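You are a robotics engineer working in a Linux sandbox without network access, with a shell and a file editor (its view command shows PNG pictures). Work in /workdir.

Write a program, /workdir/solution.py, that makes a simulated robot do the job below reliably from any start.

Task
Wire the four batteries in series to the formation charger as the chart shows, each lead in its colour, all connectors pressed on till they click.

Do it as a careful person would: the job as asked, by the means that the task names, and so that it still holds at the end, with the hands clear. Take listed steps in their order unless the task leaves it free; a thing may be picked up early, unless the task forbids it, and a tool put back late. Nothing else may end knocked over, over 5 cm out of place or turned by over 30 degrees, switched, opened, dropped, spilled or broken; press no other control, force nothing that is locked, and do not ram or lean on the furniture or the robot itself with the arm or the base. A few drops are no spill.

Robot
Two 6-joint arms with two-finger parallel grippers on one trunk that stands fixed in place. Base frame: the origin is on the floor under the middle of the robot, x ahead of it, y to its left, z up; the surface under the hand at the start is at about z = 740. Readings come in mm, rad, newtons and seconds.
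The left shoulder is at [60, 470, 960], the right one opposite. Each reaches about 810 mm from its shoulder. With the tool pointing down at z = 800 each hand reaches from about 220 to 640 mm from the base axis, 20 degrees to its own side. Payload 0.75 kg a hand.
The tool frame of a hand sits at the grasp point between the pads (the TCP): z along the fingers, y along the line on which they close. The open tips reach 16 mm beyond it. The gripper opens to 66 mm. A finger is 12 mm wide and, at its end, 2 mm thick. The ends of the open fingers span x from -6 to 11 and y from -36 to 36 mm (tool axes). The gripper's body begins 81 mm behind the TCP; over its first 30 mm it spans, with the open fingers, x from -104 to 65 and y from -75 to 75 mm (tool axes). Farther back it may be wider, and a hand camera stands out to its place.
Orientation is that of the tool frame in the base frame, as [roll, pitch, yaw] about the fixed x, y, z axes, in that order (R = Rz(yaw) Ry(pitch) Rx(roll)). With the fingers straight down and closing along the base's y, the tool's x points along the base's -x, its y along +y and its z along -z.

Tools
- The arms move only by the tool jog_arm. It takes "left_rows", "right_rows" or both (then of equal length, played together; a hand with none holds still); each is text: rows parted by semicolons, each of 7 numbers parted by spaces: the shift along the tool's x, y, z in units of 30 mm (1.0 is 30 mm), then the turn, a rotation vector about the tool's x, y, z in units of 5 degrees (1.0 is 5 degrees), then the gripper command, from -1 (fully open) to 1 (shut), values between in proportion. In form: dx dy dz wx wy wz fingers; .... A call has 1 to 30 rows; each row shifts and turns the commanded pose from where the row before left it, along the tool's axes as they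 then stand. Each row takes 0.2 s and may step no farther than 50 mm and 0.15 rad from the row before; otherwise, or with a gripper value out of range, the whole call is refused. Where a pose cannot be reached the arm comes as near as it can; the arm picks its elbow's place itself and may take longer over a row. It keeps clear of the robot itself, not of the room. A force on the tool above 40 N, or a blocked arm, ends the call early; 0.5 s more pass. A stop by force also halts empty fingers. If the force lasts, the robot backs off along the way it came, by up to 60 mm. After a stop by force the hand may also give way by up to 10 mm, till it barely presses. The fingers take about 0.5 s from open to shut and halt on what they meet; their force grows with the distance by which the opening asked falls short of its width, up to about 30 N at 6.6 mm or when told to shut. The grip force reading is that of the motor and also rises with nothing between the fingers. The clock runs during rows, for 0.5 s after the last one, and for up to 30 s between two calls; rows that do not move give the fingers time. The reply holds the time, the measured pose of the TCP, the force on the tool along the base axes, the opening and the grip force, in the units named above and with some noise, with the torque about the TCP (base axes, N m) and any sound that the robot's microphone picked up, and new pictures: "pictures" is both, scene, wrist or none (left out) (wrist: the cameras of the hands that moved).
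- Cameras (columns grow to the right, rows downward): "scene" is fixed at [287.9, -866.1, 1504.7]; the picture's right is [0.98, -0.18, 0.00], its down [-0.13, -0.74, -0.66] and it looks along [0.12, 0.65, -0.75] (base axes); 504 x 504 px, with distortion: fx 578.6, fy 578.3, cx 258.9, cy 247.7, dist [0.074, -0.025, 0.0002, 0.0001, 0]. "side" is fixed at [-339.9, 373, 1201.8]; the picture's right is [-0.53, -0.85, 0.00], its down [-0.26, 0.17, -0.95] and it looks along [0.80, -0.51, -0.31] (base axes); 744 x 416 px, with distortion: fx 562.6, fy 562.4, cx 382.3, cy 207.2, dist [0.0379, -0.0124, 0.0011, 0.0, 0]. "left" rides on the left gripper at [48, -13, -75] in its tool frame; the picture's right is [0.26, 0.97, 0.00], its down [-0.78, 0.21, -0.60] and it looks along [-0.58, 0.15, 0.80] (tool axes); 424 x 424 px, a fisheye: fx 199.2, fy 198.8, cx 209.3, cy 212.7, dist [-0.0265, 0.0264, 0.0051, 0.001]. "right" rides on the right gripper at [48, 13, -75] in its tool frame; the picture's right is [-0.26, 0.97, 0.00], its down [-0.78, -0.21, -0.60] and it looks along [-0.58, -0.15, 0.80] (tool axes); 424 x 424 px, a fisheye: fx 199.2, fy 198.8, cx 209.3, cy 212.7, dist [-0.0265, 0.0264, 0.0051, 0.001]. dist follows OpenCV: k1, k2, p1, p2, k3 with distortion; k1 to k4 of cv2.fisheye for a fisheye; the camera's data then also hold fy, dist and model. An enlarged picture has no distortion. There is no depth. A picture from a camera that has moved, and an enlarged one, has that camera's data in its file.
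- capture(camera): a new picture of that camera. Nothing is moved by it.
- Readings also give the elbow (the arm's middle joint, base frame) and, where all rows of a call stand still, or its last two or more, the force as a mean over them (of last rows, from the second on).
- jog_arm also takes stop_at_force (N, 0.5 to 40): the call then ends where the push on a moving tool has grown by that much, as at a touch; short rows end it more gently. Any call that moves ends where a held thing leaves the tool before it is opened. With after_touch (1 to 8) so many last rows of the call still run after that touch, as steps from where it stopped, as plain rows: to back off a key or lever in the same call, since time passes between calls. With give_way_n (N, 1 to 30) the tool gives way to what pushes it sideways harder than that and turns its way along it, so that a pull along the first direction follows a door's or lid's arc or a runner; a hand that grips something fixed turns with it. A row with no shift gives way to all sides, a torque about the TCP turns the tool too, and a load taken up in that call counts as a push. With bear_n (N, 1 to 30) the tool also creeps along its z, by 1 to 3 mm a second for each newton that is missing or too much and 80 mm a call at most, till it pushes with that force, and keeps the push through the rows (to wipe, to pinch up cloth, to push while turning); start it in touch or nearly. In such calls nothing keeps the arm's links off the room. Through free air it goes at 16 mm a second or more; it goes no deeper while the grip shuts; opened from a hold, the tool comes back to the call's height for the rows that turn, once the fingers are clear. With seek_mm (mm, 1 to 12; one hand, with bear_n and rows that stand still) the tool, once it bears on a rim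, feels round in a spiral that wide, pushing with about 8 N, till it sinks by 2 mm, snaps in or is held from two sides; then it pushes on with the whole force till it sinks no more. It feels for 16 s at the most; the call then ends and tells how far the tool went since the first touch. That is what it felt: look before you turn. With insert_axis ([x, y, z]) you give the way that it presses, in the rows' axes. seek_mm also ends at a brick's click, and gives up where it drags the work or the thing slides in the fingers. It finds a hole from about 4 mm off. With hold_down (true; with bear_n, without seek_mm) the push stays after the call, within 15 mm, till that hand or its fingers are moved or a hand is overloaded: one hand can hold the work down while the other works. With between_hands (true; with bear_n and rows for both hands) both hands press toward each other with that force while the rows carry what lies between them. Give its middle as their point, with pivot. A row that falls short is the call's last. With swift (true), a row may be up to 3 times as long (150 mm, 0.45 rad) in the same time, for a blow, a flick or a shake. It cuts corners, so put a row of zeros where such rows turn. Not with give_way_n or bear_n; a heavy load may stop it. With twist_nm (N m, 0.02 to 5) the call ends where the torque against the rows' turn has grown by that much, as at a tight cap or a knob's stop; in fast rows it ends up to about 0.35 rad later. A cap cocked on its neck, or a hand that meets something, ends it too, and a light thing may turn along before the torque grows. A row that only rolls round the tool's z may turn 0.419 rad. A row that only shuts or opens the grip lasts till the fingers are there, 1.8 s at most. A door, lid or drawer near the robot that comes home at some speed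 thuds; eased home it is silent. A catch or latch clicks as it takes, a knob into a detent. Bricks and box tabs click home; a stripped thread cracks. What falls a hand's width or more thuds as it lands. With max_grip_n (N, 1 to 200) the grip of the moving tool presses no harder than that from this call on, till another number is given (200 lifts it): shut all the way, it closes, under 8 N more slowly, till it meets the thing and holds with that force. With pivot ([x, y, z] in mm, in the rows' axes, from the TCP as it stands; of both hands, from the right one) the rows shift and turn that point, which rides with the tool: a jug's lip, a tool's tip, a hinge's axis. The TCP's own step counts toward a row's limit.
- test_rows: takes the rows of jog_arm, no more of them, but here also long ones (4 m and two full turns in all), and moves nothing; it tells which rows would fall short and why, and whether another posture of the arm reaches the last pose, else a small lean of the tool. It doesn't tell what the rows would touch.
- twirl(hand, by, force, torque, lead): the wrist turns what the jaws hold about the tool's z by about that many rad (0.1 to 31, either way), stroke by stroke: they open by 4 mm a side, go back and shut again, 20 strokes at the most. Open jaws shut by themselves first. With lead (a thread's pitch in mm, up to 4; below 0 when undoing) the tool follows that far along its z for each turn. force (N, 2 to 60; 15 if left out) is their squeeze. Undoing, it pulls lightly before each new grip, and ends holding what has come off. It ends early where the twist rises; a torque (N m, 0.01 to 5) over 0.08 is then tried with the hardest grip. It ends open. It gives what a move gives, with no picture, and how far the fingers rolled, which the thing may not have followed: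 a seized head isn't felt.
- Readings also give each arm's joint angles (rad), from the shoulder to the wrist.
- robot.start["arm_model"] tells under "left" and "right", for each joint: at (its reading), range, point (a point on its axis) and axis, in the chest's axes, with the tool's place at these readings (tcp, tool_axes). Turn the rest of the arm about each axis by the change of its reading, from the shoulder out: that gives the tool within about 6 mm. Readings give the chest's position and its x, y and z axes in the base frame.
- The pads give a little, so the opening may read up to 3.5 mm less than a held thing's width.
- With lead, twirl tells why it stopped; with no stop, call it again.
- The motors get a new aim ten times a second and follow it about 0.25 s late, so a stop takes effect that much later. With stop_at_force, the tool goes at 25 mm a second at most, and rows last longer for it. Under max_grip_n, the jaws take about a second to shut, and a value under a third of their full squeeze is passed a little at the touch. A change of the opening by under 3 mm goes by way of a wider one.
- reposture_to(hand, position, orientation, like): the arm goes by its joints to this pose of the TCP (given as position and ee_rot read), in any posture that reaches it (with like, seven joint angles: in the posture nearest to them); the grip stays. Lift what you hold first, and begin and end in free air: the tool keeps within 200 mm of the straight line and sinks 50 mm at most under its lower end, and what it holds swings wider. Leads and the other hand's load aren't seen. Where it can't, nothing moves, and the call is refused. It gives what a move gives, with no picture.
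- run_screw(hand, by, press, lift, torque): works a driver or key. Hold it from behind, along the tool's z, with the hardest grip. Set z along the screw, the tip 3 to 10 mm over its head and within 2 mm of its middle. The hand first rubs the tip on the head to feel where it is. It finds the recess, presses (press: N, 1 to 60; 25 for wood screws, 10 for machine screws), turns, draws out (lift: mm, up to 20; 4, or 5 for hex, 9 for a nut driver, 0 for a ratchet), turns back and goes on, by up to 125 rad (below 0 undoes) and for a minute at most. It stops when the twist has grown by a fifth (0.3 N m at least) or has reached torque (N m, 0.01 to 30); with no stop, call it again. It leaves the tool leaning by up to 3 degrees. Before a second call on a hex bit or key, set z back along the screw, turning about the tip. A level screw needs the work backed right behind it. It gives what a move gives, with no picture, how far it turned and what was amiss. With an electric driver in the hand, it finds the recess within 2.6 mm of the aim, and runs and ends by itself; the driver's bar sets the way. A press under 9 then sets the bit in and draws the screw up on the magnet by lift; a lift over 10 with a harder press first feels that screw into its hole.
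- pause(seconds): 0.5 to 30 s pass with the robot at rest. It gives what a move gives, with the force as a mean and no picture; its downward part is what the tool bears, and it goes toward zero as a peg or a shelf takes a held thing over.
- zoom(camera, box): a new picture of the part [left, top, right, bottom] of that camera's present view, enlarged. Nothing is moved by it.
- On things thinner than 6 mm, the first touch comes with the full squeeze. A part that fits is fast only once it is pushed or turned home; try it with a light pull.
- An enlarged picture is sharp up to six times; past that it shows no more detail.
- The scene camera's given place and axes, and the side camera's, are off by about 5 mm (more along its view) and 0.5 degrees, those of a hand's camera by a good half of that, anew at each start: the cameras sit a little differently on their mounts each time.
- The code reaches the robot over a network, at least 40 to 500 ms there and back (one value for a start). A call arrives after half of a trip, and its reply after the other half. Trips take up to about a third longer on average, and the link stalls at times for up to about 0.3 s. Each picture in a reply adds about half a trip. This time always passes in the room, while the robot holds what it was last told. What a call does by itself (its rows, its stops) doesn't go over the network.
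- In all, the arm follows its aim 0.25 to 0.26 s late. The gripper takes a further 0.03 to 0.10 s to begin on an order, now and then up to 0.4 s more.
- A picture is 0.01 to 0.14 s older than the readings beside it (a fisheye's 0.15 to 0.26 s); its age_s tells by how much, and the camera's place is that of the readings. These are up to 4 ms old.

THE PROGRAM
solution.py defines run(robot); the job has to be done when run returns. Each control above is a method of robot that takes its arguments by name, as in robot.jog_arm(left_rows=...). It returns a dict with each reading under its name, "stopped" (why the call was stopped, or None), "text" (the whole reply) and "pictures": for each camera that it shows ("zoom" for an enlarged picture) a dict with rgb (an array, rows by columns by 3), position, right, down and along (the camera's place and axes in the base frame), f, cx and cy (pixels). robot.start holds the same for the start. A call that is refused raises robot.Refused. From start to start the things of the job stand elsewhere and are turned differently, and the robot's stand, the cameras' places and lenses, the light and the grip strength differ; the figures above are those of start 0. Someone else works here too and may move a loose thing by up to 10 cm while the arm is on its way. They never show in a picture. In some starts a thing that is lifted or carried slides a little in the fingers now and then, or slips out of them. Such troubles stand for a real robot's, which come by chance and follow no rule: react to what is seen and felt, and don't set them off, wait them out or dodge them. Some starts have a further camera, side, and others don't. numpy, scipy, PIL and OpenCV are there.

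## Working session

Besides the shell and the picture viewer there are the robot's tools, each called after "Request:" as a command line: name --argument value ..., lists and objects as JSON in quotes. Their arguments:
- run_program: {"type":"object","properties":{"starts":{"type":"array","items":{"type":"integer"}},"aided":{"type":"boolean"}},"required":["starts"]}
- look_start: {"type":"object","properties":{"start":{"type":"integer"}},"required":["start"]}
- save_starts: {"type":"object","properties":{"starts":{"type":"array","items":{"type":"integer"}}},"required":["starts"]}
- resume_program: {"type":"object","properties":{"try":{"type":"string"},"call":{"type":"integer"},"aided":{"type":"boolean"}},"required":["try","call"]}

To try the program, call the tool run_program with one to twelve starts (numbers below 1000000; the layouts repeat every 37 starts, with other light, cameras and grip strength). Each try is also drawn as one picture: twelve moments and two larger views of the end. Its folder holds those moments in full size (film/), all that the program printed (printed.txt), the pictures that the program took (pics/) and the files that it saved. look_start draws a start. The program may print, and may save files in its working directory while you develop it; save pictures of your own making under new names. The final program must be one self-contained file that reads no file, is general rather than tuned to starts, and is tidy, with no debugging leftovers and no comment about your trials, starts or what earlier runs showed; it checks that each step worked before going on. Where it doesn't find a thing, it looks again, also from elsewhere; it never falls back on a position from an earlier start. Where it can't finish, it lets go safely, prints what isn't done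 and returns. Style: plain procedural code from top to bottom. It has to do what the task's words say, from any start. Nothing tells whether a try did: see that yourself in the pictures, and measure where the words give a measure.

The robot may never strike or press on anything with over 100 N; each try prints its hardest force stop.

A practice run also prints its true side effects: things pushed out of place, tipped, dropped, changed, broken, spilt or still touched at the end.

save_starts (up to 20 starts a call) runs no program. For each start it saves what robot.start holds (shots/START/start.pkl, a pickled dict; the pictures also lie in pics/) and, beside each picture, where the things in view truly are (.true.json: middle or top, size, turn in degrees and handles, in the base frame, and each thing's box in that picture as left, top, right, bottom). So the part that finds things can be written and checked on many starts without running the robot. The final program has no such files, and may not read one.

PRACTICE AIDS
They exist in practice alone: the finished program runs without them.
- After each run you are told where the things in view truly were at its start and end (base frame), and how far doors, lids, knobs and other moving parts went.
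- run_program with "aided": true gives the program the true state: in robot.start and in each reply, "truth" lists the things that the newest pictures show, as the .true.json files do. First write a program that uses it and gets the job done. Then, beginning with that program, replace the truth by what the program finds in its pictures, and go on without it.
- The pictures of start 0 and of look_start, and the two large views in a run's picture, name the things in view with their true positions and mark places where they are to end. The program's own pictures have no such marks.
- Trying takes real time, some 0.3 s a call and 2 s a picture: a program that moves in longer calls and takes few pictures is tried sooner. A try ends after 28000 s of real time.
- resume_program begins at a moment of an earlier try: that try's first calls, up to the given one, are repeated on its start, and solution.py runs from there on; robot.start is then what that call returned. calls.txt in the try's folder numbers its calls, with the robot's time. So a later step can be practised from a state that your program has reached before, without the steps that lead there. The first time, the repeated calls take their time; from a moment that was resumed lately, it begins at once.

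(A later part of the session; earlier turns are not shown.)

View /workdir/view/a.png

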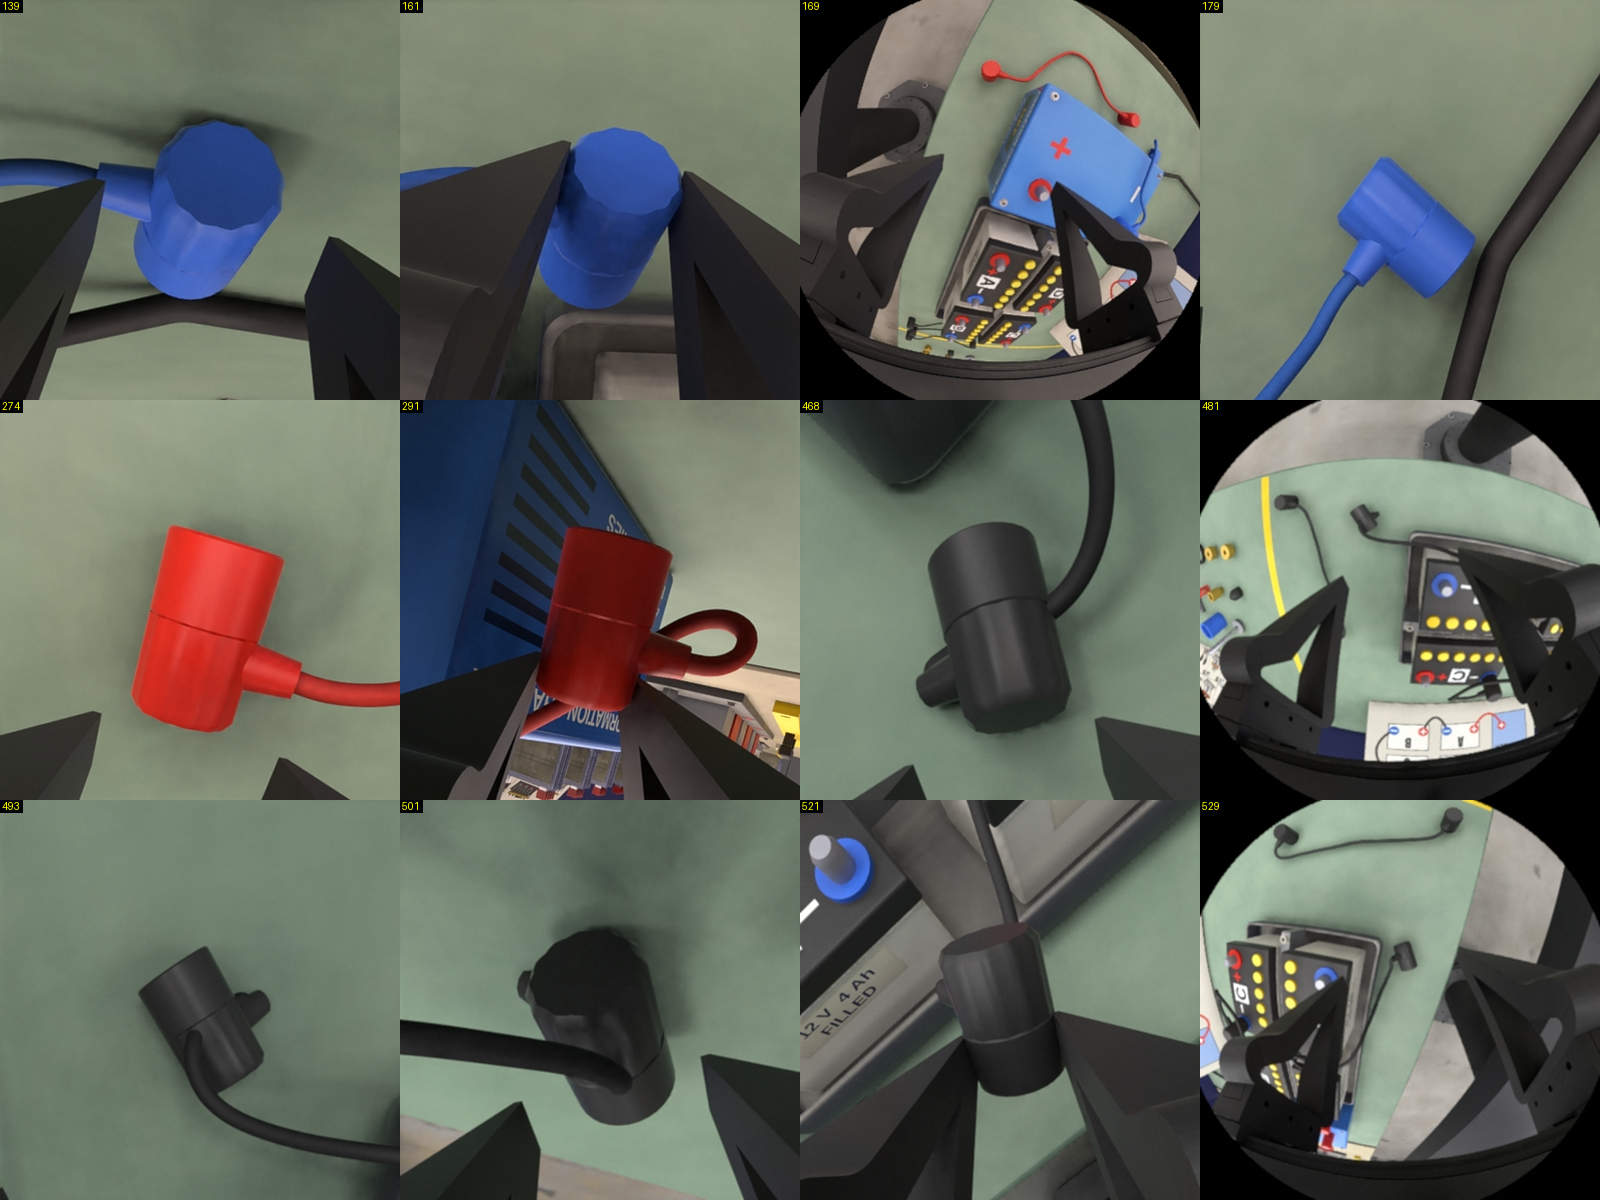

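```bash
cd /workdir; cmp solution.py final_v9.py && echo same; ls; ls -d tries/* runs/* 2>/dev/null | tail -20; nproc
```

```text
same
build.sh
cal18.pkl
cal18p.pkl
caldata.pkl
calobs.pkl
cam.py
chk.py
core.py
core_v8.py
data17_18.pkl
data17_33.pkl
ed.py
ev.sh
ev2.sh
exp.py
f_new.txt
f_old.txt
fake.py
fake_old.py
fake_v8.py
final_v9.py
fixes.json
h1.py
h2.py
h3.py
h4.py
h5.py
h6.py
h6a.txt
h6b.txt
h7.py
kin.py
lc.sh
lg.sh
lib0.py
lint.py
m1.py
m10.py
m11.py
m12.py
m13.py
m14.py
m15.py
m16.py
m17.py
m18.py
m19.py
m2.py
m20.py
m21.py
m22.py
m23.py
m24.py
m25.py
m26.py
m27.py
m28.py
m29.py
m3.py
m30.py
m4.py
m5.py
m6.py
m7.py
m8.py
m9.py
mont.py
n1.py
n2.py
n3.py
n4.py
n5.py
n6.py
n7.py
p1.py
p2.py
p3.py
p4.py
p5.py
pic_at.py
pics
q1.py
q2.py
q3.py
r1.py
r10.py
r11.py
r12.py
r13.py
r14.py
r2.py
r3.py
r4.py
r5.py
r6.py
r7.py
r8.py
r9.py
r_new.txt
r_old.txt
reg.py
runs
s1.py
s2.py
s3.py
s4.py
s5.py
s7.py
s8.py
sheet.py
shots
solution.py
src
src_v1
src_v2
src_v3
src_v4
src_v5
src_v6
src_v6b
src_v7
src_v8
src_v9
start0
t1.py
t2.py
t3.py
t4.py
tidy1.py
tidy2.py
tr.py
view
vis.py
runs/031_start202
runs/031_start204
runs/031_start207
runs/031_start212
runs/031_start215
runs/031_start218
runs/031_start221
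runs/032_start300
runs/032_start301
runs/032_start302
runs/032_start303
runs/032_start304
runs/032_start305
runs/032_start306
runs/032_start307
runs/032_start308
runs/032_start309
runs/032_start310
runs/032_start311
runs/033_start306
2
```

```bash
cd /workdir; cat runs/033_start306/printed.txt | head -40; ls runs/033_start306; sed -n '150,166p;282,294p;510,526p' runs/032_start306/calls.txt | cut -c1-220
```

```text
time: 1260.7
left_position: [331.0, 468.3, 1073.4]
left_ee_rot: [-3.129, 0.091, -3.112]
left_ft_force: [-0.1, 0.3, 0.2]
left_wrist_torque: [-0.02, 0.01, 0.02]
left_width: 30.8
left_finger_force: 0.1
left_joint angles: [0.0, -0.351, 0.0, 1.887, 0.01, 1.515, 0.028]
left_elbow: [13.2, 469.9, 1262.0]
right_position: [338.6, -255.8, 760.3]
right_ee_rot: [2.927, -0.576, 2.201]
right_ft_force: [-15.8, -15.3, 19.3]
right_wrist_torque: [0.22, -0.68, -0.45]
right_width: 26.5
right_finger_force: 0.1
right_joint angles: [0.325, 0.499, 0.0, 2.201, 1.072, 0.71, 0.396]
right_elbow: [245.1, -407.9, 1195.0]
right joints allow a turn about the tool's z of: [2.618, -3.316]
chest position: [-0.7, -0.3, 960.1]
chest axes: [[1.0, 0.0, 0.0006], [0.0, 1.0, 0.0002], [-0.0006, -0.0002, 1.0]]
stops so far: 1, the hardest at 157 N
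calls.txt
film
film.png
my_right.png
my_scene.png
my_side.png
pics
printed.txt
solution.py
150 310.9 s jog_arm
151 312.7 s jog_arm
152 319.6 s jog_arm
153 321.8 s jog_arm
154 323.4 s jog_arm
155 324.6 s jog_arm
156 325.6 s jog_arm
157 333.5 s jog_arm
158 334.7 s jog_arm
159 335.9 s jog_arm
160 339.0 s jog_arm
161 339.1 s zoom
162 348.2 s jog_arm
163 349.6 s jog_arm
164 351.0 s jog_arm
165 352.4 s jog_arm
166 353.8 s jog_arm
282 584.9 s jog_arm
283 588.1 s jog_arm
284 589.7 s jog_arm
285 590.7 s jog_arm
286 591.9 s jog_arm
287 597.6 s jog_arm
288 598.8 s jog_arm
289 600.3 s jog_arm
290 603.9 s jog_arm
291 604.0 s zoom
292 614.3 s jog_arm
293 616.3 s jog_arm
294 617.5 s jog_arm
510 1086.3 s jog_arm
511 1087.7 s jog_arm
512 1088.9 s jog_arm
513 1089.9 s jog_arm
514 1091.1 s jog_arm
515 1109.3 s jog_arm
516 1110.5 s jog_arm
517 1111.7 s jog_arm
518 1112.9 s jog_arm
519 1114.1 s jog_arm
520 1117.5 s jog_arm
521 1117.5 s zoom
522 1129.5 s jog_arm
523 1131.1 s jog_arm
524 1132.1 s jog_arm
525 1133.5 s jog_arm
526 1134.9 s jog_arm
```

```bash
cd /workdir; cat src/e_act.py
```

```text
# ---------------------------------------------------------------- handling

def holds(arm):
    return abs(world.reply[arm.name + '_width'] - 2 * RADIUS + 1) < 2.2


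def centred(held):
    """A connector's pose in the tool's frame, as the shut fingers leave it."""
    axis = held[:3, 2]
    R = Rotation.from_rotvec(np.cross(axis, unit(axis * (1, 0, 1)))).as_matrix() @ held[:3, :3]
    pinched = place(held, (0, 0, (PINCH - held[:3, 3]) @ axis))
    return pose(pinched * (1, 0, 1) - R[:, 2] * ((PINCH - held[:3, 3]) @ axis), R)


def approach(arm, goal):
    """Brings the open fingers to just before the grasp pose `goal`; tells whether it could."""
    before = drawn_back(goal, 50)
    choices = [shifted(before, 30 * UP), shifted(before, 15 * UP)]
    stand_off = next((T for T in choices if slack(arm, solve(arm, T)) > 0), before)
    make_way(arm)
    arm.opening = PICK_OPENING
    return travel(arm, solve(arm, stand_off), 25) and glide(arm, before) and glide(arm, drawn_back(goal, 27), rest=2)


def straddle(arm, goal):
    """Feeds the open fingers in, step by step, to the grasp pose `goal`; tells whether nothing was in their way."""
    settle(arm, drawn_back(goal, 22), PINCH, 1.0)
    glide(arm, drawn_back(goal, 12), 6)
    if settle(arm, drawn_back(goal, 11), PINCH, 1.8) >= 4 or not glide(arm, drawn_back(goal, 2), 6):
        return False
    return norm(tool(arm)[:3, 3] - goal[:3, 3]) < 9 and settle(arm, goal, PINCH, 0.6) < 2.4


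def take(arm, connector, grasp):
    """Shuts the fingers on a connector; gives its pose in the tool's frame, or None."""
    world.failed_grasps.append(connector.pose @ grasp)
    if not approach(arm, connector.pose @ grasp):
        return None
    seen = connector.pose if connector.post else last_look(arm, connector)
    if seen is not None and straddle(arm, seen @ grasp):
        grip(arm, 0, 5)
        if holds(arm):
            return centred(inverse(tool(arm)) @ seen)
    let_go(arm)
    return None


def pull_off(arm):
    """Pulls harder and harder on the held connector till it pops out of its click; tells whether it did."""
    pops = world.pops
    for force in range(10, 36, 5):
        if world.pops == pops and holds(arm):
            follow(arm, [solve(arm, shifted(tool(arm), 2 * UP))], rest=2, force=-force)
    return world.pops > pops


def lift(arm):
    """Lifts what the fingers have taken; lets go if it doesn't come along."""
    if glide(arm, shifted(tool(arm), 32 * UP), 8, force=0) and holds(arm):
        world.failed_grasps.pop()
        return True
    let_go(arm)
    return False


def let_go(arm):
    """Opens the fingers, draws them off the connector and takes the hand straight up, so that it hooks no cable."""
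    grip(arm, PICK_OPENING, 4)
    for steps in (((24, 4), (12, 20), (0, 30), (-15, 40)), ((0, 55), (0, 30), (20, 15))):
        goals = [shifted(drawn_back(tool(arm), back), rise * UP) for back, rise in steps]
        for goal in sorted(goals, key=lambda goal: slack(arm, solve(arm, goal)) < 0):
            if glide(arm, goal, 10):
                break


def reach_with(arm, q, point, target):
    """Sets the first three of these joint angles so that a point of the tool comes to `target`."""
    q, low, high = q.copy(), JOINT_LOW + arm.offset, JOINT_HIGH + arm.offset
    for _ in range(8):
        at = place(forward(arm, q), point)
        J = (place(forward(arm, q[:, None] + 1e-4 * np.eye(6)[:3]), point) - at[:, None]) / 1e-4
        step = np.linalg.solve(J @ np.swapaxes(J, 1, 2) + 50 * np.eye(3), J @ (target - at)[..., None])[..., 0]
        q[:, :3] = np.clip(q[:, :3] + np.clip(step, -0.3, 0.3), low[:3], high[:3])
    return q


def load_clearance(arm, q, held, post=None):
    """The least gap between the room and the arm with the connector that it holds."""
    T = forward(arm, q)
    points = place(T @ held, [(0, 0, 6), (0, 0, 27)])
    load = np.minimum(room_distance(points, post), loose_distance(points)).min(-1) - 12
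    return np.minimum(np.minimum(body_clearance(arm, q, post) - 4, finger_clearance(T, 2 * RADIUS, post)), load)


def carrying_paths(arm, point, goal, vias):
    """Joint paths to the tool pose `goal`, each with a cost: the straight one, and others that take a point higher.

    That point of the tool goes by way of `vias`; the wrist turns at the first of them.
    """
    ends = np.array([joints(arm), solve(arm, goal)])
    a, b = place(forward(arm, ends), point)
    paths = [(34.0 * bool(vias) + 0.015 * norm(b - a), np.vstack([ends[:1], straight(arm, goal)]))]
    for height in (0, 805, 877, 892, 912, 935, 965):
        over_a, over_b = (shifted_to(p, max(height, p[2])) for p in (a, b))
        for penalty, detour in [(0.5, [vias[0], *vias]), (30.0, [])] if vias else [(0.5, [])]:
            corners, leg = np.array([a, over_a, *detour, over_b, b]), 2 if detour else 1
            part = np.linspace(0, len(corners) - 1, 16 * len(corners) - 15)
            line = np.column_stack([np.interp(part, np.arange(len(corners)), column) for column in corners.T])
            cost = penalty + 0.015 * norm(np.diff(corners, axis=0)).sum()
            for choice, window in enumerate(((leg, leg + 1), (leg - 0.7, leg + 0.7), (leg + 0.3, len(corners) - 1.9))):
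                q = reach_with(arm, ends[0] + ramp(part, *window)[:, None] * (ends[1] - ends[0]), point, line)
                short = norm(place(forward(arm, q), point) - line).max()
                paths.append((cost + 0.3 * choice + 0.02 * short, np.vstack([q[:-1], ends[1:]])))
    return paths


def carry(arm, held, goal, anchor, post=None, vias=()):
    """Takes the held connector to the tool pose `goal`, clear of everything and within its cable's length of `anchor`.

    The cable's root goes by way of `vias`. Tells whether the connector got there and is still held.
    """
    point, best = place(held, CABLE_HANGS), None
    for cost, q in carrying_paths(arm, point, goal, vias):
        if slack(arm, q).min() > -0.08 and abs(np.diff(q, axis=0)).max() < 0.6 and (best is None or cost < best[0]):
            gaps, line = load_clearance(arm, q, held, post), place(forward(arm, q), point)
            needed = np.minimum(gaps[0] + 0.15 * norm(line - line[0]), gaps[-1] + 0.15 * norm(line - line[-1]))
            cost += 2 * max((np.minimum(12, needed) - gaps).max(), 0)
            if anchor is not None:
                stretch = cable_needed(anchor, line)
                cost += 0.5 * max(stretch.max() - max(stretch[0], stretch[-1], CABLE_LENGTH - 10), 0)
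            if best is None or cost < best[0]:
                best = cost, q, gaps.min() - min(gaps[0], gaps[-1], 2)
    return best is not None and best[2] > -2 and follow(arm, best[1], 20.0, rest=2) and holds(arm)


def show_pose(arm, held, anchor, goal):
    """A tool pose, if possible on the way to `goal`, at which the camera sees bare table behind the held connector."""
    now, point = tool(arm), middle_of(held)
    here, shifts, tilts = place(now, point), [0, -30, 30, -70, 70, -120, 120], [0, -0.4, 0.4]
    x, y, z, pitch, roll, yaw = combinations(shifts, shifts, [790, 830, 880], tilts, tilts, [0, -0.7, 0.7])
    R = turn(2, yaw) @ now[:3, :3] @ turn(1, pitch) @ turn(0, roll)
    spots = np.column_stack([here[0] + x, here[1] + y, z])
    T = pose(spots - R @ point, R)
    cameras, q = place(T, arm.mount[:3, 3]), solve(arm, T)
    stretch = np.maximum(cable_needed(anchor, spots) - max(CABLE_LENGTH - 15, cable_needed(anchor, here[None])[0]), 0)
    cost = 0.002 * (norm(spots - here) + norm(spots - goal)) + 0.25 * (abs(pitch) + abs(roll) + abs(yaw))
    cost += 0.04 * stretch
    cables = [other.cable for other in world.loose if other.cable is not None]
    others = cKDTree(np.vstack([np.zeros(3)] + [other.middle for other in world.loose] + cables))
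    for across in np.array([(0, 0, 0), (22, 0, 8), (-22, 0, -8), (0, 16, 0), (0, -16, 0)]):
        way = unit(place(T, point + across) - cameras)
        ground = cameras + way * ((TABLE + 5 - cameras[:, 2]) / np.minimum(way[:, 2], -1e-3))[:, None]
        local = in_fixture(ground)[:, :2]
        bare = np.isinf(fixture_range(cameras, way)) & np.all((local > BENCH[0]) & (local < (220, BENCH[1][1])), -1)
        cost += 0.6 * ~bare + 0.12 * (others.query(ground)[0] < 18)
    cost[slack(arm, q) < 0.05] = np.inf
    chosen = np.argsort(cost)[:400]
    cost = cost[chosen] + shortfall(np.nan_to_num(load_clearance(arm, q[chosen], held)), 14, 7)
    return T[chosen[cost.argmin()]] if np.isfinite(cost.min()) else now


def lower_on_post(arm, post, heading, held):
    """Lets the held connector feel its way on to the post.

    Gives the tool's pose on the seat, or None after lifting the connector off again.
    """
    seated, mouth, clicks = seat_pose(post, heading) @ inverse(held), held[:3, 3], world.clicks
    for height in (10, 6, 3):
        creep(arm, shifted(seated, (POST_TOP - SEAT + height) * UP), mouth)
    error = settle(arm, shifted(seated, (POST_TOP - SEAT + 3) * UP), mouth, 1.6)
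    lower = forward(arm, solve(arm, shifted(tool(arm), -5 * UP)) - arm.offset)
    if error < 4 and np.isfinite(lower).all():
        axis = unit((inverse(forward(arm, arm.read)) @ lower)[:3, 3])
        jog(arm, ['0 0 0 0 0 0 1'] * 2, bear_n=7, seek_mm=7, insert_axis=axis.tolist())
        off = place(tool(arm), mouth) - place(seated, mouth)
        if world.clicks > clicks or (norm(off[:2]) < 6 and off[2] < 8):
            return shifted(seated, off * (1, 1, 0) * min(1, 2 / (norm(off[:2]) + 0.01)))
    for _ in range(6):
        if place(tool(arm), mouth)[2] < POST_TOP + 12:
            glide(arm, shifted(tool(arm), 7 * UP), 4)
    return None


def bear_down(arm, seated, most, centring=0.0):
    """Presses harder and harder, with up to `most` newtons, till a click is heard or the tool leaves `seated`.

    It steers against a sideways drift by the share `centring`.
    """
    clicks, steer = world.clicks, np.zeros(2)
    for force in np.arange(8, most + 10, 4):
        off = tool(arm)[:3, 3] - seated[:3, 3]
        steer -= centring * off[:2]
        if world.clicks > clicks or off[2] < -5 or norm(off[:2]) > 8:
            break
        deeper = solve(arm, shifted(seated, (*steer, off[2] - 0.5)))
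        if not follow(arm, [deeper], rest=2, force=force) or felt(arm)[2] > most:
            break
    follow(arm, [joints(arm)], force=4)


def press_top(post):
    """Presses a connector that sits loose on its post home with the shut fingertips."""
    lean = np.radians([0, 12, -12, 24, -24, 35, -35, 45, -45])
    G, costs = grasp_pose(0, lean, HEIGHT + 3.5 * np.cos(lean) + 4.5 * abs(np.sin(lean))), []
    for arm in world.arms:
        cost, q = seat_costs(arm, post, G)
        costs.append(cost + 0.1 * np.nan_to_num(abs(q - joints(arm)).max(-1)) + 0.5 * arm.parked)
    which, kind, heading = np.unravel_index(np.argmin(costs), np.shape(costs))
    arm = world.arms[which]
    make_way(arm)
    seated, clicks = seat_pose(post, HEADINGS[heading]) @ G[kind], world.clicks
    arm.opening = 0
    if np.isfinite(np.min(costs)) and travel(arm, solve(arm, shifted(seated, 35 * UP)), 20):
        glide(arm, shifted(seated, 20 * UP), 8)
        settle(arm, shifted(seated, 14 * UP), PINCH, 1.0)
        glide(arm, shifted(seated, 2 * UP), 3, force=2)
        if world.clicks == clicks:
            bear_down(arm, seated, 26, 0.6)
        glide(arm, shifted(tool(arm), 45 * UP), 12)


def bring_down(arm, held, goal, anchor):
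    """Takes the held connector to just over the table, at the tool pose `goal`; tells whether it got there."""
    vias = [anchor + 125 * UP] if abs(solve(arm, goal) - joints(arm))[5] > 1.6 else []
    if not (holds(arm) and carry(arm, held, shifted(goal, 22 * UP), anchor, vias=vias)):
        return False
    return glide(arm, shifted(goal, 2 * UP), 6, force=0) and norm(tool(arm)[:3, 3] - goal[:3, 3]) < 15


def set_down(arm, held, link, post, anchor, busy):
    """Puts the held connector on the table, away from the place `busy` and handy for `post`, and lets go."""
    for goal in resting_poses(arm, held, post, anchor, busy)[:12:2] if holds(arm) else ():
        if bring_down(arm, held, goal, anchor):
            creep(arm, goal, PINCH, force=1)
            break
    for end in ends_on(link):
        end.far_end = shifted_to(middle_of(tool(arm) @ held), TABLE + RADIUS)
    let_go(arm)


def pivot(arm, held, link, post, anchor):
    """Lets the table turn the held connector between the pads if that helps; gives its pose in the tool's frame."""
    for attempt in range(3):
        cost = seating_cost(arm, post, held)
        if not holds(arm) or cost <= PIVOT_COST + 0.5 or place(inverse(held), PINCH)[2] >= 15:
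            break
        plans = [plan for plan in pivot_plans(arm, held, post, anchor) if plan[0] + PIVOT_COST / 2 < cost]
        if not plans:
            break
        _, poses, expected = plans[min(3 * attempt, len(plans) - 1)]
        swung = bring_down(arm, held, poses[0], anchor) and follow(arm, solve(arm, poses), 4, force=6)
        for force in (9, 12, 15):
            if swung and tool(arm)[2, 3] > poses[-1, 2, 3] + 1.5 and felt(arm)[2] < 20:
                follow(arm, solve(arm, poses[-1:]), rest=2, force=force)
        glide(arm, shifted(tool(arm), 35 * UP), 8, force=0)
        held = check_hold(arm, expected if swung else held, link, post, anchor)[0]
    return held


def check_hold(arm, held, link, post, anchor):
    """The held connector's pose in the tool's frame, and whether a picture bears it out."""
    if not holds(arm):
        return held, False
    carry(arm, held, show_pose(arm, held, anchor, seat_pose(post, 0, POST_TOP + 25)[:3, 3]), anchor)
    seen = look_in_hand(arm, link.colour, held)
    return (held, False) if seen is None else (seen, True)


def choose_heading(arm, held, link, post, anchor, failed=()):
    """The boot's best heading on `post`, if possible none that has failed, and the tool's pose over it or None."""
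    cost, q = (value[0] for value in seat_costs(arm, post, inverse(held)[None]))
    cost = cost + boot_costs(link, post, anchor) + 0.05 * np.nan_to_num(abs(q[:, 5] - joints(arm)[5]))
    cost += sum(0.4 * ramp(np.cos(HEADINGS - heading), 0.85, 1) for heading in failed)
    heading = HEADINGS[cost.argmin()]
    return heading, seat_pose(post, heading, POST_TOP + 16) @ inverse(held) if np.isfinite(cost.min()) else None


def lay(arm, held, wrist, source, spot):
    """Lifts the held connector till its lead's other end, now at `source`, hangs free, and lowers that on to `spot`.

    The wrist ends up turned as it is for the tool pose `wrist`.
    """
    track = np.vstack([np.linspace(tool(arm)[:3, 3], source, 20), np.linspace(source, spot, 20)])
    height = CABLE_LENGTH + (945 if fixture_distance(shifted_to(track, TABLE + RADIUS)).min() < 3 else 825)
    vias = [shifted_to(source, height), shifted_to(spot, height)]
    q = reach_with(arm, solve(arm, wrist)[None], place(held, CABLE_HANGS), spot[None] + (CABLE_LENGTH + 5) * UP)[0]
    return holds(arm) and carry(arm, held, forward(arm, q), None, vias=vias)


def plug(arm, held, link, post, anchor, failed):
    """Puts the held connector on `post` and presses it home; tells whether it got on.

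    Its lead's other end is at `anchor`. A second end comes in backwards, so that the cable trails,
    and from farther out for each heading in the list `failed`.
    """
    heading, hover = choose_heading(arm, held, link, post, anchor, failed)
    way = unit(turn(2, heading)[:, 0] + 1.3 * len(failed) * turn(2, link.outward)[:, 0])
    vias = [anchor + (125 + 25 * len(failed)) * UP, place(world.fixture, 85 * way + (*POSTS[post], SEAT + 70))]
    failed.append(heading)
    if hover is None or not holds(arm) or not carry(arm, held, hover, anchor, post, vias if ends_on(link) else ()):
        return False
    clicks = world.clicks
    seated = lower_on_post(arm, post, heading, held)
    if seated is None:
        return False
    if world.clicks == clicks:
        bear_down(arm, seated, 20)
    world.plugged[post] = connector_at(seat_pose(post, heading), link.colour, post, far_end=anchor,
                                       bystanders=[other.middle for other in world.loose])
    let_go(arm)
    for _ in range(2):
        if world.clicks == clicks:
            press_top(post)
    world.plugged[post].clicked = world.clicks > clicks
    return True
```

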